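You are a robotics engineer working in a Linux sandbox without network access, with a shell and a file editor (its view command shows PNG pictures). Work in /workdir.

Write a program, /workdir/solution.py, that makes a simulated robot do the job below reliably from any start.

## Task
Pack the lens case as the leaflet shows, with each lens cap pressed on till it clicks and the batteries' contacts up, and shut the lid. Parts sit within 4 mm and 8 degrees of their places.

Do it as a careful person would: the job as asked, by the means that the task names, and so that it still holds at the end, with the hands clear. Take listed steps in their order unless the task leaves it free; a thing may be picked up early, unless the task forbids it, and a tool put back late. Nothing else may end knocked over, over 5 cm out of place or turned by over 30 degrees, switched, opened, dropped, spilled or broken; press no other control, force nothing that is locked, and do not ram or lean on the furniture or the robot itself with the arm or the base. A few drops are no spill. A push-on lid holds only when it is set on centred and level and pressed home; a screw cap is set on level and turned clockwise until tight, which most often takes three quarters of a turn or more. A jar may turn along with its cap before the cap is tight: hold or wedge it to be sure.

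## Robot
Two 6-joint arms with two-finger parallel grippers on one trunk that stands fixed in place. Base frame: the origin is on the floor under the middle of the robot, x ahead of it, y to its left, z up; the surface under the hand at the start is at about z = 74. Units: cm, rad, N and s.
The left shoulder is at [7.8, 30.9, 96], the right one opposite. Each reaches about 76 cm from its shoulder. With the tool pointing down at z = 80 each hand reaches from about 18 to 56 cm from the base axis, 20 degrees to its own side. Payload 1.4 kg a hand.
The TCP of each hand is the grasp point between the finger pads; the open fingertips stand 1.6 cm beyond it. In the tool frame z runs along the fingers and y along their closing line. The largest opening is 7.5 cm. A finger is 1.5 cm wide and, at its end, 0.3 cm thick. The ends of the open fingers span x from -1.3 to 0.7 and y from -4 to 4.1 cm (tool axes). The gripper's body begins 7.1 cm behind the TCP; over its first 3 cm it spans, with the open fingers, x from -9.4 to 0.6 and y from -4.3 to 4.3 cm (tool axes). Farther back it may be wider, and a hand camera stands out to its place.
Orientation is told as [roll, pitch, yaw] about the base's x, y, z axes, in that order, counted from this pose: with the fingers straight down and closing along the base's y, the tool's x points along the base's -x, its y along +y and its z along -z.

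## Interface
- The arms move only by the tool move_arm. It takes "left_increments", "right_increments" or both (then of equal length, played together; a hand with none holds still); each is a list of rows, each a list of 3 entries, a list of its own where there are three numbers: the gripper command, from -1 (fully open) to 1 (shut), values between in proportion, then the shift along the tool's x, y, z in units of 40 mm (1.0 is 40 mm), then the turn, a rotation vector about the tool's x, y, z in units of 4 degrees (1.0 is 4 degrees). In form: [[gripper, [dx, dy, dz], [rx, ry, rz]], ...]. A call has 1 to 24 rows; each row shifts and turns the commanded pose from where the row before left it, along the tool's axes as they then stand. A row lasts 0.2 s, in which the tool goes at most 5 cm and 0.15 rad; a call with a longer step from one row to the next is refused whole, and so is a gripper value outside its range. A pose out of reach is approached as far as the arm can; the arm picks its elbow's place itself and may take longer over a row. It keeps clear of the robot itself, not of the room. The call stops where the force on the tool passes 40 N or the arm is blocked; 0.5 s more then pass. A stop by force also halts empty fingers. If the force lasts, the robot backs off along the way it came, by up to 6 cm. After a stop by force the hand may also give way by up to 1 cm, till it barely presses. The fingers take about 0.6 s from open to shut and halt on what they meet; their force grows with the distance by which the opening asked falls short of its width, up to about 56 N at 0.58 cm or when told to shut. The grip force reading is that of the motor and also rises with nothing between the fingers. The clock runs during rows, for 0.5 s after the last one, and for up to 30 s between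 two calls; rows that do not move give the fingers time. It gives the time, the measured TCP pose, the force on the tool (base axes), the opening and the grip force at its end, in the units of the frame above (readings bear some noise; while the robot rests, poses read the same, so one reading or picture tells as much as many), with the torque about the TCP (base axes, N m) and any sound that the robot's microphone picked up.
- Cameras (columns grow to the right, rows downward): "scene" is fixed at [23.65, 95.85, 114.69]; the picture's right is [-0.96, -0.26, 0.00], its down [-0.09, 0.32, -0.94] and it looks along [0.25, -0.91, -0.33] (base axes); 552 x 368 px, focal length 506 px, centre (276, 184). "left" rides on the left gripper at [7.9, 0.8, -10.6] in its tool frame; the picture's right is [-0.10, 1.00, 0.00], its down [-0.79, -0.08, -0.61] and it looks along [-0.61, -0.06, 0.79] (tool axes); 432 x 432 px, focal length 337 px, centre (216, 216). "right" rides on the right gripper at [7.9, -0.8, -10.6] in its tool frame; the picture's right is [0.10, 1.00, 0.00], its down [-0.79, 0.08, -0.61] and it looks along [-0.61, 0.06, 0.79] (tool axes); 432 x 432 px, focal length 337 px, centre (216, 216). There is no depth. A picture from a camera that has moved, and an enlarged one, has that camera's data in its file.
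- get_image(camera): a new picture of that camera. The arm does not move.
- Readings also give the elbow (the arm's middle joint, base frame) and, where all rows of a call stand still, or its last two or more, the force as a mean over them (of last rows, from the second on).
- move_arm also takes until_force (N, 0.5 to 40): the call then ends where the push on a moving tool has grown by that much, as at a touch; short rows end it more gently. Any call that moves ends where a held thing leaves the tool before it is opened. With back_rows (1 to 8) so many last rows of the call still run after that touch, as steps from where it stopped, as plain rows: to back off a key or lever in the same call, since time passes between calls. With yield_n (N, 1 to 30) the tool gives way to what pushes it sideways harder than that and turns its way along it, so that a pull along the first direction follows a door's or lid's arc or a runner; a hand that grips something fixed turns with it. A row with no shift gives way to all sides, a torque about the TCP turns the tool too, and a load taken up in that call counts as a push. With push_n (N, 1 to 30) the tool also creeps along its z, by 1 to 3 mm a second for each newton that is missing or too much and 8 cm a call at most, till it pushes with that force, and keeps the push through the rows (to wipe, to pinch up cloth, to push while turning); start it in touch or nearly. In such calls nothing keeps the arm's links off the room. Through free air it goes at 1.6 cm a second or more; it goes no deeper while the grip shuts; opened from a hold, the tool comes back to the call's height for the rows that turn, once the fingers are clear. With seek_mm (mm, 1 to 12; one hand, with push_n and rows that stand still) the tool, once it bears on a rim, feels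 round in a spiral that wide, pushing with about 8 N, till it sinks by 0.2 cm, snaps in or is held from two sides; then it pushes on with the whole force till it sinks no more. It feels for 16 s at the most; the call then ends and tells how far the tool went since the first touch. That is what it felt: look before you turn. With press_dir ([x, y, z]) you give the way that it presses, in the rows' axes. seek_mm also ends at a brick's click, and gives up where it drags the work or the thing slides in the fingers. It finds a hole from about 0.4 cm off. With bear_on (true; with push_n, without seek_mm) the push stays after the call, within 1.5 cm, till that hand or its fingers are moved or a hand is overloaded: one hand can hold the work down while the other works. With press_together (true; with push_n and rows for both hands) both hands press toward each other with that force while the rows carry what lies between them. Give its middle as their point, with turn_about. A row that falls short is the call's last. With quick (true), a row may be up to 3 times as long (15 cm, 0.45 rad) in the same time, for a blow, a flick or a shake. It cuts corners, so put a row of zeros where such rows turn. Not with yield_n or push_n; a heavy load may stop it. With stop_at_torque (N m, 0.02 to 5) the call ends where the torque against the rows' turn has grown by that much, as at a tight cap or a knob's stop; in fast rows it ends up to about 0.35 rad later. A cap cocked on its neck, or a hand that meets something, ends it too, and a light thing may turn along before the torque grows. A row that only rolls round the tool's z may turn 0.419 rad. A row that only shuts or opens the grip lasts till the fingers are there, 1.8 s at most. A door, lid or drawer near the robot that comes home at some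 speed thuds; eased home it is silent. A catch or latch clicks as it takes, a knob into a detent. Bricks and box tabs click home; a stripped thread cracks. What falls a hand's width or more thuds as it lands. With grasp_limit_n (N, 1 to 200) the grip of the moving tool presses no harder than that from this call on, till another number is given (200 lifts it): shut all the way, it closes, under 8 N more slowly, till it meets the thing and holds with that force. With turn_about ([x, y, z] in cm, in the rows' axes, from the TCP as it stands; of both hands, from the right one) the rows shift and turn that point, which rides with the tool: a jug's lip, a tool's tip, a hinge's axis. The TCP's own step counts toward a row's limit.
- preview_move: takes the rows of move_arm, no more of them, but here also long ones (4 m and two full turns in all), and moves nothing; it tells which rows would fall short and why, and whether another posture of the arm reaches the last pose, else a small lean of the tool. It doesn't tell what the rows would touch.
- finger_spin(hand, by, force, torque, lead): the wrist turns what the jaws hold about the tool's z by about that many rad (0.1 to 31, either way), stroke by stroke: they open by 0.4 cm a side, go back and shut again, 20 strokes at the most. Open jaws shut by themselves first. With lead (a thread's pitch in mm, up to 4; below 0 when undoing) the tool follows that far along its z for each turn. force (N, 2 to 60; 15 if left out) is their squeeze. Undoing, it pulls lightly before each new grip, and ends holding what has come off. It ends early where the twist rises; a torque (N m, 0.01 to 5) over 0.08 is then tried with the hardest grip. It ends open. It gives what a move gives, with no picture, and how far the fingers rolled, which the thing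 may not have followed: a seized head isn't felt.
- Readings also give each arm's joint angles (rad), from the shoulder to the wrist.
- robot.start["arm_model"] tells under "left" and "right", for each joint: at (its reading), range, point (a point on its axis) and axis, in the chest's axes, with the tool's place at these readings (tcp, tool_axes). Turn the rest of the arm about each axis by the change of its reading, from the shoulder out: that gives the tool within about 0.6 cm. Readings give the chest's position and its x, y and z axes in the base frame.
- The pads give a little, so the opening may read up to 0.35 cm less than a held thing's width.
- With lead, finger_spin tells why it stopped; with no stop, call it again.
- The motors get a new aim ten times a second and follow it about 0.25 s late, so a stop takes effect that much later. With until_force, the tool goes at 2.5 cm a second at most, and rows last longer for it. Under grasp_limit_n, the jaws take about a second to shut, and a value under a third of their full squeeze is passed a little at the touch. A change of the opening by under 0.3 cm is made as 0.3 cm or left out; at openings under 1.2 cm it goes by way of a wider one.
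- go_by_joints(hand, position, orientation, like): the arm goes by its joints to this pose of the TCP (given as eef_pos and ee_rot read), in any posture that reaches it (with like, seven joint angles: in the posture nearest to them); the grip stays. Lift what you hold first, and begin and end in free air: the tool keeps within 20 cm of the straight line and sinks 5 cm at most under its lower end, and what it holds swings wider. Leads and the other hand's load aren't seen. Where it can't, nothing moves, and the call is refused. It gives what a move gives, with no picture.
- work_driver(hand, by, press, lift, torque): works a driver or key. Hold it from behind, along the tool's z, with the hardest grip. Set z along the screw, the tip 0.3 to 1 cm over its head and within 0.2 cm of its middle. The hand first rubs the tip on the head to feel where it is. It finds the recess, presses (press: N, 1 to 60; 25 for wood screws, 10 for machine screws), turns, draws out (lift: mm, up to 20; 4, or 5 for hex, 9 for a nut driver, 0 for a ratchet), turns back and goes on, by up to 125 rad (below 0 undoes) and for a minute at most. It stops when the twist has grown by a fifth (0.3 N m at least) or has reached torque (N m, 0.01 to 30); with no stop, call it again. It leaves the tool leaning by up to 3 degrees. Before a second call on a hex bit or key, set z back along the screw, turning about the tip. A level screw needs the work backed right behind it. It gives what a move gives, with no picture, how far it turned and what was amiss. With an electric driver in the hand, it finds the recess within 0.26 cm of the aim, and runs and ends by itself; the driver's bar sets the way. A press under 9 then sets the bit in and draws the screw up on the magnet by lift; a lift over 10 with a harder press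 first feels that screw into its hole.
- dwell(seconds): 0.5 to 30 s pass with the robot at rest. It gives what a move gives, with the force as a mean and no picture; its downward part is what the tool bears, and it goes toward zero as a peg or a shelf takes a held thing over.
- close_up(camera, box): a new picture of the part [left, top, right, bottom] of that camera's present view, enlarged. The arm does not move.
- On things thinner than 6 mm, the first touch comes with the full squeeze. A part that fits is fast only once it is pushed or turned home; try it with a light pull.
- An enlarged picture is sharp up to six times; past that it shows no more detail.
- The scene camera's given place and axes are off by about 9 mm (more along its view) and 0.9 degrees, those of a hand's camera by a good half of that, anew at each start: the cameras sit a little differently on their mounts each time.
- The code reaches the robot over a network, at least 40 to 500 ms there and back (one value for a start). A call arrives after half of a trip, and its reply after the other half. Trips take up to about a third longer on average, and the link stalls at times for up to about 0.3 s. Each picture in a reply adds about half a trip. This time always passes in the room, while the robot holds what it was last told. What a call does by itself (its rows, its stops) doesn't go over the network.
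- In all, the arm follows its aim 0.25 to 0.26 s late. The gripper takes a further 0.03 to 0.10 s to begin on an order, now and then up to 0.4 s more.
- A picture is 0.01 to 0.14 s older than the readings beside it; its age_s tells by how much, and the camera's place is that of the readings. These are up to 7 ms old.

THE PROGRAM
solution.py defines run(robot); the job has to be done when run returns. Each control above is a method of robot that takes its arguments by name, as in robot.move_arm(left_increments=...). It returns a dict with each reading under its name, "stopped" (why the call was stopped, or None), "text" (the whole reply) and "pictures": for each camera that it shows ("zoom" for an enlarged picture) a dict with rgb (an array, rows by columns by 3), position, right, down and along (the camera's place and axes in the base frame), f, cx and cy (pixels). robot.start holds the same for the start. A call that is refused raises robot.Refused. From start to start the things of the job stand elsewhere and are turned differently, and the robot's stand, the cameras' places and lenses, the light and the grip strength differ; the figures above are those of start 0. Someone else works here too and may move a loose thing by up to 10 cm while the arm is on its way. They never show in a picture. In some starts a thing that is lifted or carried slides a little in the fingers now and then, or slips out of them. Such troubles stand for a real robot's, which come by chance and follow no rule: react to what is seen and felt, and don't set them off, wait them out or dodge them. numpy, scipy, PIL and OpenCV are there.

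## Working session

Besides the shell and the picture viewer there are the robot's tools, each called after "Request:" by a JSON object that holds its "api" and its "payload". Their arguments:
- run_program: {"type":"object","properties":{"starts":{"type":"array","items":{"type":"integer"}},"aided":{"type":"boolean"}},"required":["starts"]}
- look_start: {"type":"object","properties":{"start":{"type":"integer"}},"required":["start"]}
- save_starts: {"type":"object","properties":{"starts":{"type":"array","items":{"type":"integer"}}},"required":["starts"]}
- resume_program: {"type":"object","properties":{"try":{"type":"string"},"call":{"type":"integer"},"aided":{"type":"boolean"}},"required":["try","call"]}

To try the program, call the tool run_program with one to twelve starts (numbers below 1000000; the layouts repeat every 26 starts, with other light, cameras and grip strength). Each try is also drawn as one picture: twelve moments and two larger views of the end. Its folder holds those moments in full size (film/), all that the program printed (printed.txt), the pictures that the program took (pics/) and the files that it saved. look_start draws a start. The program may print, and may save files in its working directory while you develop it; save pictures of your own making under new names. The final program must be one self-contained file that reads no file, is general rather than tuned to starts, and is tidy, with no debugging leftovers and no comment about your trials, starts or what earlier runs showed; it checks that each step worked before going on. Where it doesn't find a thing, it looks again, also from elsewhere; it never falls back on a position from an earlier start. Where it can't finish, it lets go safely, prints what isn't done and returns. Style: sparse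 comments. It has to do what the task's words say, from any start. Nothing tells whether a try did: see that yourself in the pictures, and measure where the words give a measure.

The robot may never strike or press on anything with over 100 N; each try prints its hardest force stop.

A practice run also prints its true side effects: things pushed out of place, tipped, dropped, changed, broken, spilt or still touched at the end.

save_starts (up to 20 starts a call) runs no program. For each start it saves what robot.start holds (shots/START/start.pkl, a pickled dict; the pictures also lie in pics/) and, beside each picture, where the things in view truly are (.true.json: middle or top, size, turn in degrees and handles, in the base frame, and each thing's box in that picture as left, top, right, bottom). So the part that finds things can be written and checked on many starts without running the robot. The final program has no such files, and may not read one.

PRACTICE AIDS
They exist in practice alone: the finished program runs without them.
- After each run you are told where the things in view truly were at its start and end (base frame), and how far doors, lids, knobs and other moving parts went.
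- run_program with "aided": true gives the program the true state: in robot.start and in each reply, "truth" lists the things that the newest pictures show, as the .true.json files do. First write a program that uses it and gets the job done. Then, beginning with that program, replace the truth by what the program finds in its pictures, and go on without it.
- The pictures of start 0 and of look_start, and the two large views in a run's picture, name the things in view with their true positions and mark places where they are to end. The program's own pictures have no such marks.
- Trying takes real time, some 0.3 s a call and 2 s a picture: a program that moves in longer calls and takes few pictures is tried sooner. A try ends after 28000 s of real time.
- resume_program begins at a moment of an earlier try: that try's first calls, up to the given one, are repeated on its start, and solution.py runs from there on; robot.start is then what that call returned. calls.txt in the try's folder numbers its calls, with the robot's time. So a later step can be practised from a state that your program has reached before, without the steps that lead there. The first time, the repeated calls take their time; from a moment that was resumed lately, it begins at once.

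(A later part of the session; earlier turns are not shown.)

```bash
cd /workdir; cat src/c_models.py
```

```text
# The things of the job. A part's frame is at the middle of its foot, the case's at the middle of its foam's top,
# with x along the hinge and y toward it.

ANY = (0, 0, 0)
ON_DARK = {'red': (1, -0.3, -0.3), 'yellow': (1, 0.8, -0.4), 'green': (-0.3, 1, 0.1), 'white': (1, 1, 1),
           'orange': (1, 0.5, -0.2), 'blue': (0, 0.4, 1), 'grey': (1, 1, 1)}
ON_TABLE = {'red': (1, -0.6, -0.4), 'yellow': (0.6, 0.4, -1), 'green': (-0.65, 1, -0.35), 'white': (1, 0.6, 0.2),
            'orange': (1, 0, -1), 'blue': (-1, 0, 1), 'grey': (-1, 0, 1), 'gold': (0.5, 0.3, -1),
            'black': (0.45, -0.25, -1)}
HUES = {'red': ((0.55, -0.15), (2, 0.1)), 'yellow': ((0.15, 0.5), (0.35, 1.6)), 'green': ((-0.4, 0.25), (-1.6, 1.4)),
        'white': ((-0.25, -0.25), (0.15, 0.15))}
LENSES = {'red': (5.5, 4.8, -10.72), 'yellow': (5.1, 5.2, -3.42), 'green': (4.7, 5.5, 3.88), 'white': (4.3, 5.8, 11.18)}
FILTERS = {'orange': -11.5, 'blue': -7.5, 'grey': -3.5}
RACK_SLOTS, RACK_FLOOR = (-4.2, 0, 4.2), 0.6
WELL_Y, SLOT_Y, POCKET_Y, POCKETS = 4.2, -3.8, -4.0, (3.5, 10.3)
FOAM, DEPTH = TABLE + 3.8, 3.0
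HINGE, LID_LENGTH, LID_DEPTH = 8.9, 17.6, 4.4
LID_OPEN, LID_AJAR = 108 * DEG, 60 * DEG
CAP_HEIGHT, CAP_DEPTH = 1.4, 1.1


def has_hue(logs, colour, within=0.3):
    """HUES gives each paint's range of (red - green, green - blue); yellow is paler still in full sun."""
    a, b = np.array(HUES[colour])
    chroma = -np.diff(logs, axis=-1) - a
    bleached = np.clip(logs.max(-1) - 0.3, 0, 0.3) * (colour == 'yellow')
    return norm(chroma - np.clip(chroma @ (b - a) / ((b - a) @ (b - a)), -bleached, 1)[..., None] * (b - a)) < within


def case_edges():
    labels = [marking(oblong(x, 0.7, -0.15, 2.65, 0.76, 0.33), ON_DARK[c]) for c, (_, _, x) in LENSES.items()]
    labels += [marking(oblong(x, -7.34, -0.15, 2.24, 0.94, 0.33), ON_DARK[c]) for c, x in FILTERS.items()]
    return Edges(*labels, marking(oblong(0, 0, -0.15, 29.98, 16.37, 0.8), (-1, -0.1, 0.5)))


def bevelled_top(radius, height, count, step):
    """The outline of a round top with a bevelled edge: either of the bevel's rims, as the view has it."""
    place, tangent, out = circle(0, 0, height, radius, count)
    bevel = unit(out + EZ)
    return (edge_rows(place - 0.12 * EZ, tangent, bevel, bevel, out, unit(step)),
            edge_rows(place - 0.12 * out, tangent, bevel, EZ, bevel - 0.07 * EZ, unit(step)))


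def lens_edges(colour, count):
    r, h = LENSES[colour][0] / 2, LENSES[colour][1]
    place, tangent, out = circle(0, 0, h - 1.3, r + 0.04, count)
    return Edges(edge_rows(place, tangent, unit(out + EZ), unit(out + 0.3 * EZ), out - 0.07 * EZ, unit(ON_TABLE[colour])),
                 side_edge(circle(0, 0, h - 2, r + 0.03, count), ON_DARK[colour]),
                 side_edge(circle(0, 0, h - 1.25, r - 0.22, count), ON_DARK[colour], -1),
                 side_edge(circle(0, 0, 0.36, r - 0.02, count // 2), ON_TABLE['black']),
                 *bevelled_top(r - 0.31, h + 0.02, count // 2, ON_TABLE['black']))


def cap_edges(colour, count, step=None):
    r, step = LENSES[colour][0] / 2, step or ON_TABLE[colour]
    return Edges(*bevelled_top(r, CAP_HEIGHT, count, step), side_edge(circle(0, 0, 0, r, count), step))


def contact_edges(spacing):
    return [marking(oblong(x, 0, 5.22, 0.4, 0.81, spacing), ON_TABLE['gold']) for x in (-0.81, 0, 0.81)]


def battery_edges(spacing, step=ON_TABLE['white']):
    return Edges(*contact_edges(spacing), top_edge(oblong(0, 0, 5.1, 3.78, 2.18, 1.6 * spacing), step),
                 side_edge(oblong(0, 0, 0.1, 3.78, 2.18, 1.6 * spacing), step))


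def battery_marks():
    """What tells a battery's ends apart: the contacts, and two lines of print near them on each broad face."""
    x, face, z = grid(span(1.3, 0.1), (-1, 1), (3.02, 4.12))
    return Edges(*contact_edges(0.2), edge_rows(np.c_[x, 1.1 * face, z], EZ, EX, face[:, None] * EY, 0 * EZ, ANY))


def rack_edges(spacing):
    outline = [edge(oblong(0, 0, z, 13, 7.2, spacing), (1, 0.2, -1)) for edge, z in ((top_edge, 2), (side_edge, 0))]
    return Edges(*outline)


def box_lines(size, spacing, least=3):
    """For each of a box's twelve edges: points, their tangent, and the two faces that meet there."""
    axes, half = np.eye(3), np.array(size) / 2
    for k, first, second in zip(*grid(range(3), (-1, 1), (-1, 1))):
        a, b = first * axes[k - 1], second * axes[k - 2]
        along = np.linspace(-0.8, 0.8, int(max(size[k] / spacing, least)))[:, None]
        yield (a + b + EZ + axes[k] * along) * half - 0.02 * (a + b), axes[k], a, b


def drum_lines(radius, heights, end, count):
    """The same for a cylinder's rim at one end, and for its side taken as count flat strips."""
    place, tangent, out = circle(0, 0, 0, radius, count)
    wide = (np.pi / count + 0.02) * tangent
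    return [(place - 0.05 * out + end * EZ, tangent, out, np.sign(end - heights[0]) * EZ)] \
        + [(place + z * EZ, EZ, out + wide, out - wide) for z in heights]


def outline_edges(lines, step):
    """Edges that count where just one of their two faces is seen."""
    return [edge_rows(place, tangent, unit(a + b), *faces[::order], unit(step)) for place, tangent, a, b in lines
            for faces in [(a - 0.1 * b, b - 0.1 * a)] for order in (1, -1)]


def box_edges(size, spacing, least=7):
    """All twelve edges of a box, each seen while one of its two faces is."""
    return Edges(*[edge_rows(place, tangent, unit(a + b), front, back, ANY)
                   for place, tangent, a, b in box_lines(size, spacing, least) for front, back in ((a, 0 * a), (b, a))])


def tumbled_edges(kind, colour, size, count, step=None):
    """A part's outline and marks as seen from any side."""
    r, h, spacing = size[0] / 2, size[2], 18 / count
    step = step or (ANY if kind == 'lens' or colour in ('', 'grey') else ON_TABLE[colour])
    if kind == 'lens':
        lines = drum_lines(r, np.arange(0.7, h - 2, 2 * spacing), 0.3, count)
        marks = outline_edges(drum_lines(r - 0.31, [h - 0.6], h - 0.05, count), ANY)
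        marks += [side_edge(circle(0, 0, h - 2, r + 0.03, count), ON_DARK[colour]), marking(circle(0, 0, h, r - 0.68, count // 2), ANY)]
        for radius, back in ((r + 0.04, EZ), (r - 0.25, -EZ)):
            place, tangent, out = circle(0, 0, h - 1.27, radius, count)
            marks.append(edge_rows(place, tangent, unit(EZ - 0.3 * out), out, back, unit(ON_DARK[colour])))
    elif kind == 'cap':
        lines = drum_lines(r, [0.45], 0.03, count) + drum_lines(r, [0.95], h - 0.05, count)
        place, tangent, out = circle(0, 0, h - 0.1, r - 0.04, count // 2)
        marks = [edge_rows(*circle(0, 0, 0, r - 0.3, count), -EZ, 0 * EZ, ANY), edge_rows(place, tangent, unit(out - EZ), out, -EZ, ANY)]
    elif kind == 'filter':
        lines, window = box_lines(size, spacing), Edges(marking(oblong(0, 0, 0.2, 3.5, 3.5, spacing), -np.array(ON_DARK[colour])))
        marks = [window.moved(shift(z=h / 2) @ turn(1, angle)) for angle in (np.pi / 2, -np.pi / 2)]
    else:
        return Edges(box_edges(size - 0.06, spacing, 3).moved(shift(z=0.03)))
    return Edges(*outline_edges(lines, step), *marks)


def finger_edges():
    outer = np.array([[0.64, 3.945, 1.6], [0.655, 4.42, -1.16], [0.685, 5.76, -4.41]])
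    inner = np.array([[0.48, 3.742, 1.6], [-0.53, 3.75, 1.63], [-1.83, 3.77, 0.26], [-4.94, 3.96, -3.32]])
    lines = [(a, b, 8, EY) for a, b in zip(outer, outer[1:])] + [(a, b, 6, -EY) for a, b in zip(inner, inner[1:])]
    rows = []
    for mirror in ([1, 1, 1], [1, -1, 1]):
        for a, b, count, out in lines + [(outer[0], inner[0], 3, EZ)]:
            place = a + (b - a) * np.linspace(0.15, 0.85, count)[:, None]
            rows.append(edge_rows(place * mirror, unit(b - a) * mirror, out * mirror, unit(EX - EZ), 0 * EZ,
                                  unit([-0.7, -1, -1.3])))
    return Edges(*rows)


def gripper_hulls(width):
    """Convex pieces of the gripper as its own camera sees it, in the tool frame."""
    front = [[0.65, 0.2, 1.63], [0.6, 0, 1.63], [-0.55, 0, 1.65], [-1.85, 0, 0.3], [-3.1, 0.05, -1.2], [0.67, 0.7, -1.2]]
    back = [[-3.1, 0.05, -1.2], [0.67, 0.7, -1.2], [-5, 0.2, -3.3], [-9.5, 0.4, -4.3], [0.7, 2.8, -5.8], [0.7, 0.3, -6.5]]
    hulls = [(np.array(piece) + [0, width / 2, 0]) * [1, sign, 1] for piece in (front, back) for sign in (1, -1)]
    return hulls + [np.c_[tuple(grid([0.8, -9.5], [-6.5, 6.5], [-5.9, -10]))]]


def lid_edges():
    """The lid's outline against whatever lies beyond it, and its label."""
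    rows = [edge_rows(place - HINGE * EY, tangent, unit(a + b), *faces, unit(ON_TABLE['orange']))
            for place, tangent, a, b in box_lines((31, 17.4, 3.9), 1.0) if (a + b)[1] < 1 for faces in ((a, b), (b, a))]
    return Edges(*rows, marking(oblong(0, 0.2 - HINGE, 3.9, 10.15, 3.05, 0.6), ON_TABLE['blue']))


CASE_EDGES, FINGER_EDGES, LID_EDGES = case_edges(), finger_edges(), lid_edges()


class Solid:
    """A box, given by its pose and its ranges, whose upright corners are rounded by radius."""

    def __init__(self, pose, xs, ys, zs, radius=0.0, owner=None):
        ranges = np.array([xs, ys, zs], float)
        self.pose, self.half = pose @ shift(*ranges.mean(1)), np.ptp(ranges, axis=1) / 2
        self.radius, self.owner, self.inverse = float(radius), owner, inv(self.pose)
        self.core, self.reach = (self.half - [radius, radius, 0])[:, None], np.abs(self.pose[:3, :3]) @ self.half

    def distance(self, points):
        shape, inverse = points.shape[:-1], self.inverse.astype(points.dtype)
        x, y, z = np.abs(inverse[:3, :3] @ points.reshape(-1, 3).T + inverse[:3, 3:]) - self.core.astype(points.dtype)
        side = np.sqrt(np.maximum(x, 0) ** 2 + np.maximum(y, 0) ** 2) + np.minimum(np.maximum(x, y), 0) - self.radius
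        return (np.sqrt(np.maximum(side, 0) ** 2 + np.maximum(z, 0) ** 2) + np.minimum(np.maximum(side, z), 0)).reshape(shape)

    def corners(self, margin=0.0):
        if self.radius:
            return apply(self.pose, np.vstack([circle(0, 0, z * self.half[2], self.radius + margin, 20)[0] for z in (-1, 1)]))
        return apply(self.pose, np.c_[tuple(grid(*[(-h, h) for h in self.half + [margin, margin, 0]]))])

    def blocks(self, eye, points, margin=0.0):
        a, b = [p @ self.inverse[:3, :3].T + self.inverse[:3, 3] for p in (eye, points)]
        half = self.half + margin - [0.1 * self.radius, 0.1 * self.radius, 0]
        ray = np.where(np.abs(b - a) < 1e-9, 1e-9, b - a)
        near, far = (-half - a) / ray, (half - a) / ray
        return np.maximum(np.minimum(near, far).max(-1), 0) < np.minimum(np.maximum(near, far).min(-1), 0.995)


def lid_frame(case, angle):
    """At the hinge, with the shut lid lying along -y and rising along z."""
    return case @ shift(y=HINGE) @ turn(0, -angle)


def case_solids(case, angle=LID_OPEN):
    lid = lid_frame(case, angle)
    return [Solid(case, (-15.5, 15.5), (-8.7, 8.9), (-3.8, 0), owner='case'),
            Solid(case, (-4.8, 4.8), (-11.4, -8.7), (-2.8, -0.6), owner='case'),
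            Solid(lid, (-15.5, 15.5), (-LID_LENGTH, 0), (0, LID_DEPTH), owner='lid'),
            Solid(lid, (-2, 2), (-LID_LENGTH - 0.6, -LID_LENGTH), (-1.2, 1.5), owner='lid')]


class Thing:
    """A loose thing. Its pose is None while it hasn't been found. Once packed it has a seat in the case's frame;
    in the rack, a slot in the rack's. A part that may not be standing upright on either counts as tumbled."""

    def __init__(self, kind, colour, size, model, rough, gap, period=0.0):
        self.kind, self.colour, self.size = kind, colour, np.array(size, float)
        self.model, self.rough, self.gap, self.period = model, rough, gap, period
        self.name, self.middle = f'{colour} {kind}'.strip(), shift(z=size[2] / 2)
        self.close = cap_edges(colour, 64, ANY) if kind == 'cap' else battery_edges(0.2, ANY) if kind == 'battery' else model
        self.pose, self.last_pose, self.seat, self.slot, self.tumbled, self.failures = None, None, None, None, False, 0

    def any_side(self, count, step=None):
        return tumbled_edges(self.kind, self.colour, self.size, count, step)

    def attitudes(self):
        """Poses of all kinds about the origin as the middle."""
        yaw, lean, spin = grid(np.arange(0, 360, 15), np.arange(0, 181, 22.5), np.arange(0, 180 if self.period else 1, 30))
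        distinct = (lean % 180 > 0) | (spin == 0) & (yaw < 180 * bool(self.period) + 1)
        return (turn(2, yaw * DEG) @ turn(1, lean * DEG) @ turn(2, spin * DEG) @ inv(self.middle))[distinct]

    def lowest(self, poses):
        return apply(poses, self.solid(shift()).corners())[..., 2].min(-1)

    def solid(self, pose=None):
        x, y, z = self.size
        return Solid(self.pose if pose is None else pose, (-x / 2, x / 2), (-y / 2, y / 2), (0, z),
                     0.0 if self.period else x / 2, self)

    def seats(self):
        if self.kind == 'battery':
            return [shift(x, POCKET_Y, -DEPTH) for x in POCKETS]
        if self.kind == 'filter':
            return [shift(FILTERS[self.colour], SLOT_Y, -DEPTH)]
        _, height, x = LENSES[self.colour]
        return [shift(x, WELL_Y, (height - CAP_DEPTH) * (self.kind == 'cap') - DEPTH)]

    def plausible(self, view, poses):
        """Those of the poses at which a point or two of the thing would have about the right colour."""
        if self.kind == 'cap':
            return poses[has_hue(view.colours(shift(z=CAP_HEIGHT), poses[:, :3, 3]), self.colour, 0.45)]
        if self.kind == 'lens' and self.colour != 'white':
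            toward = unit((view.pose[:3, 3] - poses[:, :3, 3]) * [1, 1, 0]) * (self.size[0] / 2 - 0.05)
            return poses[np.any([has_hue(view.colours(shift(z=self.size[2] - drop), poses[:, :3, 3] + toward * out),
                                         self.colour, 0.4) for drop, out in ((1.4, 1), (1.1, 0.9), (1.7, 1.1))], 0)]
        if self.kind == 'rack':
            logs = [view.colours(shift(x, y, 2), poses[:, :3, 3]) for x, y in zip(*grid(span(2, 2), span(2, 2)))]
            poses = poses[np.sum([log[:, 0] > log[:, 2] + 0.1 for log in logs], 0) >= 4]
        if self.kind == 'battery':
            gold = [view.colours(shift(x, y, 5.2), poses[:, :3, 3]) @ unit(ON_TABLE['gold'])
                    for x, y in ((0, 0), (0.7, 0.7), (-0.7, 0.7), (0.7, -0.7), (-0.7, -0.7))]
            poses = poses[gold[0] > np.sort(gold[1:], 0)[2] + 0.08]
        return (poses[:, None] @ turn(2, np.arange(0, self.period + 0.01, 0.21))).reshape(-1, 4, 4)

    def shows_paint(self, view, pose):
        """False where the picture shows another colour on a cap, or on the near side of a lens's ring."""
        if self.period:
            return True
        r, h = self.size[0] / 2, self.size[2]
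        place, _, out = circle(0, 0, h - 1.6, r, 60) if self.kind == 'lens' else circle(0, 0, h / 2, r / 2, 60)
        near = (unit((inv(pose) @ view.pose)[:3, 3] - place) * out).sum(1) > (0.25 if self.kind == 'lens' else -1)
        logs = view.colours(pose, place[near])
        return has_hue(logs, self.colour, 0.55).sum() >= 0.3 * np.isfinite(logs[:, 0]).sum()

    def painted(self, view, model, fit, within):
        if self.kind not in ('lens', 'cap'):
            return True
        rows = [k for k in fit.index if self.kind == 'cap' or 1 < self.size[2] - model.place[k, 2] < 2.1]
        logs = view.colours(fit.world, (model.place - (0.15 if self.kind == 'lens' else 0.4) * model.out)[rows])
        return has_hue(logs, self.colour, within).sum() > 0.5 * max(len(rows), 10)


def twins(part):
    """The turns of a part that leave it looking the same, but for those about its own z."""
    return part.middle @ turn(0, np.arange(4 if part.kind == 'filter' else 1) * np.pi / 2) @ inv(part.middle)


def make_parts():
    parts = [Thing('lens', c, (d, d, h), lens_edges(c, 64), lens_edges(c, 20), 0.3) for c, (d, h, _) in LENSES.items()]
    parts += [Thing('cap', c, (d, d, CAP_HEIGHT), cap_edges(c, 64), cap_edges(c, 20), 0.35)
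              for c, (d, _, _) in LENSES.items()]
    parts += [Thing('filter', c, (0.8, 5, 5), box_edges((0.8, 5, 5), 0.3), None, 0.2, np.pi) for c in FILTERS]
    return parts + [Thing('battery', '', (3.8, 2.2, 5.2), battery_edges(0.2), battery_edges(0.8), 0.22, np.pi)
                    for _ in POCKETS]


SHEET = turn(0, 63 * DEG) @ shift(y=14.85)


def leaflet_edges():
    """The three pictures of the shut case in the leaflet's lower row."""
    rows = []
    for x, slant, length, width in ((-5.1, -0.25, 8.2, 4.6), (4.9, -0.25, 8.2, 4.6), (15.0, 0, 9.0, 5.4)):
        place, tangent, out = oblong(0, 0, 0, length, width, 2.0)
        T = SHEET @ flat(x, -7.4, slant, 0)
        R = T[:3, :3].T
        rows.append(edge_rows(apply(T, place), tangent @ R, out @ R, EZ @ R, 0 * EZ, unit((1, -0.4, -0.7))))
    return Edges(*rows)
```

```bash
cd /workdir; grep -n -i -E "drag|STOP" runs/053_start60/log.txt | head -20; sed -n 120,260p dev/dbg.py | cut -c1-260
```

```text
9:[84 161s] MOVE drag right [ 3.5 -4. ] [-0.71 -0.71] 11 from [60.88  4.24] -5 to [54.55 -2.8 ] -23
10:[96 191s] STOP stopped in row 20 (right hand): the arm was blocked (hand on something outside); the commanded pose is now the measured one
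12:[101 198s] MOVE drag right [ 3.5 -4. ] [-0.71 -0.71] 11 from [60.84  3.97] -6 to [54.51 -3.08] -23
13:[113 224s] STOP stopped in row 19 (right hand): the arm was blocked (hand on something outside); the commanded pose is now the measured one
15:[119 235s] MOVE drag right [ 3.5 -4. ] [-0.71 -0.71] 11 from [60.65  4.13] -5 to [54.33 -2.9 ] -23
16:[130 262s] STOP stopped in row 7 (right hand): the arm was blocked (hand on something outside); the commanded pose is now the measured one
18:[135 269s] MOVE drag right [ 3.5 -4. ] [-0.71 -0.71] 11 from [60.58  4.18] -5 to [54.26 -2.86] -23
19:[145 292s] STOP stopped in row 8 (right hand): the arm was blocked (hand on something outside); the commanded pose is now the measured one
21:[150 299s] MOVE drag right [ 3.5 -4. ] [-0.71 -0.71] 11 from [60.49  4.  ] -6 to [54.16 -3.04] -23
22:[160 323s] STOP stopped in row 8 (right hand): the arm was blocked (hand on something outside); the commanded pose is now the measured one
24:[165 329s] MOVE drag right [ 3.5 -4. ] [-0.71 -0.71] 11 from [60.41  4.1 ] -5 to [54.09 -2.94] -23
25:[177 358s] STOP stopped in row 20 (right hand): the arm was blocked (hand on something outside); the commanded pose is now the measured one
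27:[182 364s] MOVE drag right [ 3.5 -4. ] [-0.71 -0.71] 11 from [60.43  3.79] -6 to [54.11 -3.26] -23
28:[194 393s] STOP stopped in row 19 (right hand): the arm was blocked (hand on something outside); the commanded pose is now the measured one
30:[199 402s] MOVE drag right [ 3.5 -4. ] [-0.71 -0.71] 11 from [60.29  3.96] -5 to [53.97 -3.07] -23
31:[209 429s] STOP stopped in row 7 (right hand): the arm was blocked (hand on something outside); the commanded pose is now the measured one
33:[214 436s] MOVE drag right [ 3.5 -4. ] [-0.71 -0.71] 11 from [60.28  3.76] -6 to [53.96 -3.28] -23
34:[226 465s] STOP stopped in row 20 (right hand): the arm was blocked (hand on something outside); the commanded pose is now the measured one
36:[231 472s] MOVE drag right [ 3.5 -4. ] [-0.71 -0.71] 11 from [60.17  3.89] -6 to [53.84 -3.16] -23
37:[243 501s] STOP stopped in row 19 (right hand): the arm was blocked (hand on something outside); the commanded pose is now the measured one
```

```bash
cd /workdir; awk '$1>=85 && $1<=100 {print; getline; print}' runs/053_start60/trace.txt | cut -c1-220; grep -n "def loaded" -A16 src/a_geo.py; echo; grep -n -i "drag" runs/052_start62/log.txt
```

```text
85 168.4 right 3 at [ 35.54 -28.99  82.12] off [ 0.01 -0.1   0.01] F [ 0.8  0.4 -0.5] w 0.0 {}
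      q [0.05 0.09 2.42 0.25 0.05 0.18] lead [ 0.   -0.01  0.   -0.    0.    0.01] 
86 172.4 right 16 at [61.6  -1.36 84.87] off [ 0.1  -0.01  0.7 ] F [-3.8 -1.3  1.1] w 0.0 {}
      q [ 0.39  1.01  0.99  0.59 -0.09  1.5 ] lead [ 0.   -0.01  0.   -0.    0.    0.01] 
88 174.4 right 6 at [61.94 -1.15 81.55] off [-0.21 -0.13 -0.1 ] F [-3.1 -1.2 -0.1] w 0.0 {}
      q [ 0.39  1.09  0.97  0.55 -0.09  1.5 ] lead [ 0.    0.01 -0.01  0.   -0.    0.  ] 
90 176.1 right 4 at [62.72 -0.83 79.66] off [ 0.09 -0.06 -0.1 ] F [-3.1 -1.4  1.2] w 0.0 {}
      q [ 0.39  1.17  0.9   0.54 -0.09  1.5 ] lead [ 0.    0.02 -0.02  0.   -0.01  0.  ] 
91 178.3 right 8 at [63.81 -0.08 78.27] off [0.5  0.33 1.2 ] F [-3.5 -1.7  1.9] w 0.0 {}
      q [ 0.4   1.24  0.83  0.51 -0.1   1.5 ] lead [ 0.    0.01 -0.   -0.01 -0.01  0.  ] 
92 179.7 right 4 at [63.83 -0.31 78.32] off [1.17 0.69 0.93] F [4.  3.3 0.4] w 0.0 {}
      q [ 0.39  1.2   0.92  0.42 -0.1   1.5 ] lead [ 0.    0.01 -0.   -0.01 -0.01  0.  ] 
93 182.1 right 9 at [63.59 -0.59 78.19] off [3.42 2.41 3.94] F [3.1 2.5 2.8] w 0.0 {}
      q [ 0.39  1.2   0.93  0.43 -0.1   1.5 ] lead [ 0.    0.01 -0.   -0.01 -0.01  0.  ] 
94 184.6 right 8 at [63.18 -0.87 78.13] off [5.31 3.88 5.91] F [11.   8.   1.8] w 0.0 {}
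      q [ 0.39  1.17  0.98  0.4  -0.1   1.49] lead [ 0.    0.01 -0.   -0.01 -0.01  0.  ] 
96 190.6 right 20 at [63.35 -0.36 79.21] off [7.79 6.07 8.58] F [-0.2  0.3  0.4] w 0.0 {}
      q [ 0.39  1.14  1.03  0.34 -0.11  1.51] lead [ 0.  0. -0.  0.  0.  0.] stops so far: 1 | stopped in row 20 (right hand): the arm was blocked (hand on something outside); the commanded pose is now the measured one
98 192.4 right 2 at [63.82  0.08 79.72] off [0.12 0.08 0.5 ] F [-2.8 -1.   0.6] w 0.0 {}
      q [ 0.39  1.15  0.99  0.36 -0.12  1.51] lead [ 0. -0.  0. -0.  0.  0.] stops so far: 1
99 194.9 right 9 at [61.89 -1.03 85.65] off [ 0.12  0.03 -0.87] F [2.8 0.3 0.3] w 0.0 {}
      q [ 0.39  0.96  1.12  0.43 -0.12  1.51] lead [ 0.    0.01 -0.01  0.01  0.    0.  ] stops so far: 1
100 197.6 right 10 at [46.45  7.04 86.55] off [-0.01 -0.07  0.55] F [-1.4 -3.1  0.3] w 0.0 {}
      q [0.92 0.96 0.98 0.96 0.78 1.35] lead [ 0.   -0.01  0.01  0.01  0.   -0.  ] stops so far: 1
150:def loaded(side, q, force):
151-    """The joint angles to ask for so that the soft joints, held at q, push with this force."""
152-    levers = (fk(side, q[..., None, :] + 1e-4 * np.eye(6)) - fk(side, q)[..., None, :, :])[..., :3, 3] / 1e-4
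153-    return q + levers @ force / STIFFNESS
154-
155-
156-def camera_mount(side):
157-    along = unit([-0.6097, -0.0593 * side, 0.7904])
158-    right = unit([-0.0975 * side, 0.9952, 0.0])
159-    right = unit(right - along * (right @ along))
160-    T = shift(7.96, 0.765 * side, -10.64)
161-    T[:3, :3] = np.c_[right, np.cross(along, right), along]
162-    return T

5:[70 148s] MOVE drag right [10.3 -4. ] [ 0.71 -0.71] 9 from [48.32 -6.67] -111 to [ 51.5  -11.01] -91
12:[111 282s] MOVE drag right [-10.72   4.2 ] [-1.  0.] 11 from [ 52.63 -10.61] -93 to [ 46.24 -11.65] -69
36:[224 607s] MOVE drag right [10.3 -4. ] [-0.38  0.92] 5 from [ 46.59 -11.64] -76 to [46.04 -7.28] -83
38:[242 652s] MOVE drag right [10.3 -4. ] [0.38 0.92] 7 from [45.6  -7.07] -80 to [48.16 -0.58] -80
```

```bash
cd /workdir; cat dev/drags.py; cat dev/lib.py | head -60; grep -n "STIFFNESS" src/a_geo.py; tail -5 runs/050_start49/log.txt; grep -n "MOVE" runs/050_start49/log.txt | head -30
```

```text
import glob,re,sys,numpy as np
for r in sorted(glob.glob('/workdir/runs/0[2-9]*')):
    try: L=open(r+'/log.txt').read().splitlines();T=open(r+'/trace.txt').read().splitlines()
    except: continue
    if int(r.split('/')[-1][:3])<int(sys.argv[1]): continue
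    rows={}
    for i,l in enumerate(T):
        m=re.match(r'(\d+) (\S+) (left|right) (\d+) at \[(.*?)\] off \[(.*?)\] F \[(.*?)\] w (\S+)',l)
        if m:
            q=re.search(r'q \[(.*?)\]',T[i+1]) if i+1<len(T) else None
            rows[int(m[1])]=[np.array(m[k].split(),float) for k in(5,6,7)]+[np.array(q[1].split(),float) if q else np.zeros(6)]
    k=0
    for i,l in enumerate(L):
        if 'MOVE drag' not in l: continue
        k+=1
        if k>4: break
        n=int(re.match(r'\[(\d+)',l)[1]);nx=next((x for x in L[i+1:] if ' case [' in x or 'MOVE' in x),None)
        if nx is None or ' case [' not in nx: continue
        e=int(re.match(r'\[(\d+)',nx)[1]);R=[rows[j] for j in range(n+2,e-2) if j in rows and rows[j][0][2]<80]
        if not R: continue
        m=re.search(r'drag (\w+) \[(.*?)\] \[(.*?)\] (\d+) from \[(.*?)\] (\S+) to \[(.*?)\] (\S+)',l);way=np.array(m[3].split(),float)
        got=np.array(re.search(r'case \[(.*?)\]',nx)[1].split(),float);a=np.array(m[5].split(),float);b=np.array(m[7].split(),float)
        F=[-x[2][:2]@way for x in R];q=R[0][3];s=1 if m[1]=='left' else -1;rad=R[0][0][:2]-[6,30*s]
        print(r.split('/')[-1],m[1][0],'%-12s'%m[2].split()[0],'len',m[4],'reach %.0f'%np.linalg.norm(rad),'way.rad %+.1f'%(way@rad/np.linalg.norm(rad)),'tilt %.0f'%np.degrees(np.pi-q[1]-q[2]-q[3]),'roll %.1f'%q[5],'z %.1f'%min(x[0][2] for x in R),'Fmax %.0f'%max(F),'off %.1f'%max(np.linalg.norm(x[1]) for x in R),'moved %.1f/%.1f'%(np.linalg.norm(got-a),np.linalg.norm(b-a)),'STOP' if any('STOP' in x for x in L[i:L.index(nx)]) else '')
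import sys,glob,pickle,json,time
sys.path.insert(0,'/workdir/dev')
import numpy as np
from common import sheet,camR,load,loadpic
for _f in sorted(glob.glob('/workdir/src/[a-y]_*.py')): exec(compile(open(_f).read(),_f,'exec'))
np.set_printoptions(precision=3,suppress=True,linewidth=170)
SIDE={'left':1,'right':-1}
def rq(h,a):
    s=SIDE[h];return np.array([-s*a[0],a[1],a[3],a[4],-s*(a[5]-np.pi/2),-s*a[6]])
class FakeArm:
    def __init__(s,h): s.side=SIDE[h];s.name=h;s.dq=np.zeros(6);s.mount=camera_mount(s.side);s.q=np.zeros(6);s.width=7.5
    def tool_at(s,q): return fk(s.side,q+s.dq)
    def view(s,l):
        s.q=rq(s.name,l['read'][s.name+'_joint angles']);s.width=l['read'][s.name+'_gripper_width'];v=View(l['pic'],s);v.rgb=l['pic']['rgb'];return v
def draw(v,items,k=1,g=0.7):
    im=(255*(v.rgb/255.)**g).astype(np.uint8);im=cv2.resize(im,None,fx=k,fy=k,interpolation=cv2.INTER_CUBIC)
    for m,T,col in items:
        uv=v.pixels(apply(T,m.place[m.facing(inv(T)[:3,3])]))
        for p in uv[np.isfinite(uv[:,0])]:
            if abs(p).max()<3000: cv2.circle(im,(int((p[0]*k-.5)*16),int((p[1]*k-.5)*16)),14,col,-1,16,4)
    return im
def survey_log(s):
    f=glob.glob(f'/workdir/runs/009_start{s}/log.pkl')+glob.glob(f'/workdir/runs/011_start{s}/log.pkl')
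    return pickle.load(open(f[0],'rb')) if f else None
def truth_db():
    import os
    if os.path.exists('/workdir/dev/truth.json'): return {int(k):v for k,v in json.load(open('/workdir/dev/truth.json')).items()}
    D={}
    for s in range(26):
        th={}
        for t in load(s)[1]+[t for l in survey_log(s) or [] for t in l['truth']]: th[(t['name'],round(t['centre'][0]),round(t['centre'][1]))]=t
        D[s]=list(th.values())
    json.dump(D,open('/workdir/dev/truth.json','w'));return D
import copy
class CalArm(FakeArm):
    def __init__(s,h,cal): s.side=SIDE[h];s.name=h;s.cal=cal
    def tool_at(s,q): return s.cal.tool(s.side,q)
    @property
    def mount(s): return s.cal.mount(s.side)
def true_case(th):
    c=[t for t in th if t['name']=='lens case'][0];return flat(*c['centre'][:2],c['yaw']*DEG,FOAM)@shift(y=1.3)
def surveyed(s,verbose=False):
    A=survey_log(s);w=World();V=[];w.F=[]
    for h in('right','left'):
        a=CalArm(h,w.calibration);L=[a.view(l) for l in A if l['cam']==h];m=copy.copy(L[0]);m.log=np.mean([x.log for x in L],0)
        if not w.see_fingers(m): print('no fingers',h)
        for v in L: v.hide_gripper()
        V+=L;w.F.append(m)
    return w,V
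def tname(t): return {'lens':f'{t.colour}-ringed lens','cap':f'{t.colour} lens cap','battery':'camera battery','rack':'filter rack','filter':f'{t.colour} filter'}[t.kind]
def calibrated(s):
    w,V=surveyed(s);w.calibration.x,w.calibration.P,_=pickle.load(open(f'/tmp/cal{s}.pkl','rb'));w.case_known=True
    th=truth_db()[s];G=w.case@inv(true_case(th));T={}
    for t in th: T.setdefault(t['name'],[]).append(G@flat(*t['centre'][:2],t.get('yaw',0)*DEG))
    return w,V,T
def load_view(fn):
    d=pickle.load(open(fn,'rb'));w=World();w.calibration.x=d['x'];w.case_known=True;w.lid=d['lid']
    for t,(p,k) in zip(w.parts+[w.rack],d['things']): t.pose,t.seat=p,k
    for t,e in zip(w.parts+[w.rack],d.get('extra',[])): t.slot,t.tumbled,t.last_pose=e
    w.leaflet=d.get('leaflet')
109:STIFFNESS = np.array([80, 80, 80, 10, 10, 10]) * 100.0
153:    return q + levers @ force / STIFFNESS
[662 1383s] MOVE lid left 0 1.1 [ 15.5  -15.     3.14  -0.6    0.    -0.2    0.58  -1.57]
[671 1409s] TEXT heard: thud
[673 1411s]   lid 0.0 [-0.0]
[675 1416s] !! The case is packed and shut.
[675 1416s] END cpu 268
6:[76 162s] MOVE yellow cap left tilt 50 50 lean 0 0 cost 9.0 from [44.09  7.37] err 0.2 aside [ 30.77 -32.17]
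11:[92 216s] MOVE drag left [10.3 -4. ] [-1.  0.] 7 from [63.76  5.1 ] 83 to [59.07  4.16] 96
14:[109 272s] MOVE drag left [10.3 -4. ] [-1.  0.] 9 from [63.28  4.87] 84 to [57.41  3.8 ] 101
17:[128 329s] MOVE drag left [ 3.5 -4. ] [-0.92 -0.38] 7 from [62.8   5.26] 85 to [56.37  2.53] 86
20:[146 380s] MOVE drag left [ 3.5 -4. ] [-0.92 -0.38] 5 from [62.39  5.27] 85 to [57.8   3.32] 86
23:[162 426s] MOVE drag left [11.18  4.2 ] [-1.  0.] 3 from [62.13  5.12] 85 to [60.41  5.57] 92
25:[176 470s] MOVE drag left [11.18  4.2 ] [-0.92 -0.38] 5 from [60.17  5.82] 92 to [57.55  4.95] 103
27:[195 509s] MOVE drag left [3.88 4.2 ] [-1.  0.] 7 from [57.18  5.02] 99 to [50.53  5.62] 106
29:[219 562s] MOVE green lens left tilt 8 8 lean 0 0 cost 0.9 from [42.09 23.62] err 0.31 SEAT
38:[242 599s] MOVE white lens left tilt 0 0 lean 0 0 cost 1.2 from [25.73 19.29] err 0.26 SEAT
47:[264 637s] MOVE yellow lens left tilt 16 16 lean 0 0 cost 1.5 from [45.2  46.29] err 0.08 SEAT
54:[275 656s] MOVE yellow lens left tilt 16 16 lean 0 0 cost 1.5 from [49.59 54.54] err 0.45 SEAT
63:[304 702s] MOVE red lens left tilt 32 32 lean 0 0 cost 3.6 from [30.4  30.33] err 0.18 SEAT
72:[330 744s] MOVE yellow cap right tilt 16 16 lean 0 0 cost 2.8 from [ 31.2  -32.38] err 0.71 SEAT
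81:[356 796s] MOVE red cap right tilt 16 16 lean 0 0 cost 3.0 from [ 60.02 -31.53] err 0.63 SEAT
90:[390 850s] MOVE white cap right tilt 8 8 lean 0 0 cost 4.1 from [ 52.19 -20.74] err 0.39 aside [ 29.98 -10.56]
95:[408 892s] MOVE white cap left tilt 0 0 lean 0 0 cost 1.5 from [ 29.96 -10.69] err 0.29 SEAT
104:[435 957s] MOVE green cap right tilt 32 32 lean 0 0 cost 4.6 from [ 35.94 -16.49] err 0.36 SEAT
113:[463 1012s] MOVE grey filter left tilt 32 32 lean 0 0 cost 3.8 from [53.39 31.39] err 0.15 SEAT
122:[488 1058s] MOVE blue filter left tilt 40 40 lean 0 0 cost 4.7 from [55.26 35.02] err 0.11 SEAT
131:[522 1113s] MOVE orange filter left tilt 0 0 lean 0 0 cost 7.4 from [51.38 27.83] err 0.33 aside [37.68 46.53]
136:[539 1146s] MOVE orange filter left tilt 48 48 lean 0 0 cost 6.1 from [37.48 46.51] err 0.36 SEAT
145:[568 1192s] MOVE battery right tilt 8 8 lean 0 0 cost 4.1 from [ 42.53 -26.4 ] err 0.55 aside [ 32.58 -15.37]
150:[586 1227s] MOVE battery left tilt 16 16 lean 0 0 cost 2.0 from [ 32.74 -15.34] err 0.26 SEAT
159:[612 1285s] MOVE battery right tilt 32 32 lean 0 0 cost 7.9 from [ 62.72 -17.45] err 0.46 aside [ 37.62 -24.69]
164:[629 1320s] MOVE battery left tilt 40 40 lean 0 0 cost 4.4 from [ 38.16 -24.43] err 0.28 SEAT
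173:[662 1383s] MOVE lid left 0 1.1 [ 15.5  -15.     3.14  -0.6    0.    -0.2    0.58  -1.57]
```

```bash
cd /workdir; grep -n -E "MOVE|TEXT|!!|STOP|lid " runs/053_start78/log.txt | cut -c1-170 | head -50
```

```text
6:[78 148s] MOVE drag right [10.3 -4. ] [-0.71  0.71] 3 from [35.47 -3.09] -90 to [34.48 -1.47] -96
8:[96 181s] MOVE lid right 60 0.8 [ 13.   -17.6    1.57   0.     0.    -0.6    0.58  -1.57]
9:[109 209s]   lid 61.3 [61.0]
10:[109 209s] MOVE yellow cap right tilt 16 16 lean 0 0 cost 4.0 from [53.36 -6.59] err 0.36 aside [ 50.45 -28.96]
12:[128 238s] !! the yellow cap is not where it was thought to be
14:[131 244s] TEXT heard: thud
15:[132 245s] !! the right hand met something
20:[141 257s] MOVE yellow cap right tilt 24 24 lean 0 0 cost 4.1 from [ 59.61 -10.43] err 0.07 aside [ 48.96 -28.6 ]
25:[158 288s] MOVE green lens left tilt 24 24 lean 0 0 cost 4.6 from [58.51  9.04] err 0.29 aside [43.14 28.2 ]
30:[176 321s] MOVE lid right 108 0.8 [ 13.   -17.6    1.57   0.     0.    -0.6    0.58  -1.57]
31:[188 348s]   lid 108.0 [-0.0]
32:[188 348s] MOVE yellow lens left tilt 0 0 lean 0 0 cost 1.0 from [46.32 35.96] err 0.23 SEAT
54:[211 406s] !! the case was not found
59:[223 428s] MOVE red lens left tilt 0 0 lean 0 0 cost 1.2 from [36.57 20.23] err 0.22 SEAT
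89:[245 478s] !! the case was not found
94:[257 501s] MOVE green lens left tilt 16 16 lean 0 0 cost 1.2 from [43.33 28.28] err 0.22 SEAT
97:[266 516s] TEXT stopped in row 4 (left hand): the held thing left the tool; the commanded pose is now the measured one
98:[266 516s] STOP stopped in row 4 (left hand): the held thing left the tool; the commanded pose is now the measured one
99:[267 517s] !! the green lens has slipped out
106:[274 535s] MOVE white lens left tilt 24 24 lean 0 0 cost 1.8 from [35.14 31.39] err 0.15 SEAT
133:[298 590s] !! the case was not found
138:[310 610s] MOVE yellow lens left tilt 0 0 lean 0 0 cost 1.2 from [28.71 36.06] err 0.04 SEAT
163:[334 664s] !! the case was not found
166:[339 678s] TEXT stopped in row 9 (left hand): the held thing left the tool; the commanded pose is now the measured one
167:[339 678s] STOP stopped in row 9 (left hand): the held thing left the tool; the commanded pose is now the measured one
168:[340 679s] !! the yellow lens has slipped out
175:[349 701s] MOVE green lens left tilt 8 8 lean 0 0 cost 1.3 from [40.7  27.19] err 0.26 SEAT
202:[375 770s] !! the case was not found
207:[387 794s] MOVE red lens left tilt 8 8 lean 0 0 cost 1.4 from [28.91 24.42] err 0.15 SEAT
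234:[409 846s] !! the case was not found
239:[421 869s] MOVE white lens left tilt 24 24 lean 0 0 cost 1.8 from [41.21 35.03] err 0.11 SEAT
245:[439 901s] STOP stopped in row 4 (left hand): the arm was blocked; the commanded pose is now the measured one
246:[440 902s] !! the left hand met something
251:[450 915s] !! the white lens is not where it was thought to be
258:[460 944s] MOVE white lens right tilt 0 0 lean 0 0 cost 1.0 from [ 28.91 -23.46] err 0.58 SEAT
281:[483 1008s] !! the case was not found
285:[494 1033s] MOVE yellow lens left tilt 8 8 lean 0 0 cost 1.1 from [32.36 37.03] err 0.35 SEAT
312:[517 1096s] !! the case was not found
317:[529 1124s] MOVE green lens left tilt 8 8 lean 0 0 cost 1.3 from [36.8  26.22] err 0.14 SEAT
344:[554 1195s] !! the case was not found
349:[566 1220s] MOVE red lens left tilt 8 8 lean 0 0 cost 1.4 from [25.86 32.35] err 0.16 SEAT
376:[588 1282s] !! the case was not found
381:[600 1306s] MOVE white lens right tilt 8 8 lean 0 0 cost 1.0 from [ 35.64 -37.82] err 0.25 SEAT
412:[624 1373s] !! the case was not found
417:[637 1398s] !! Not done: pack the red lens, pack the yellow lens, pack the green lens, pack the white lens, pack the red cap, pack the yellow cap, pack the green cap,
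```

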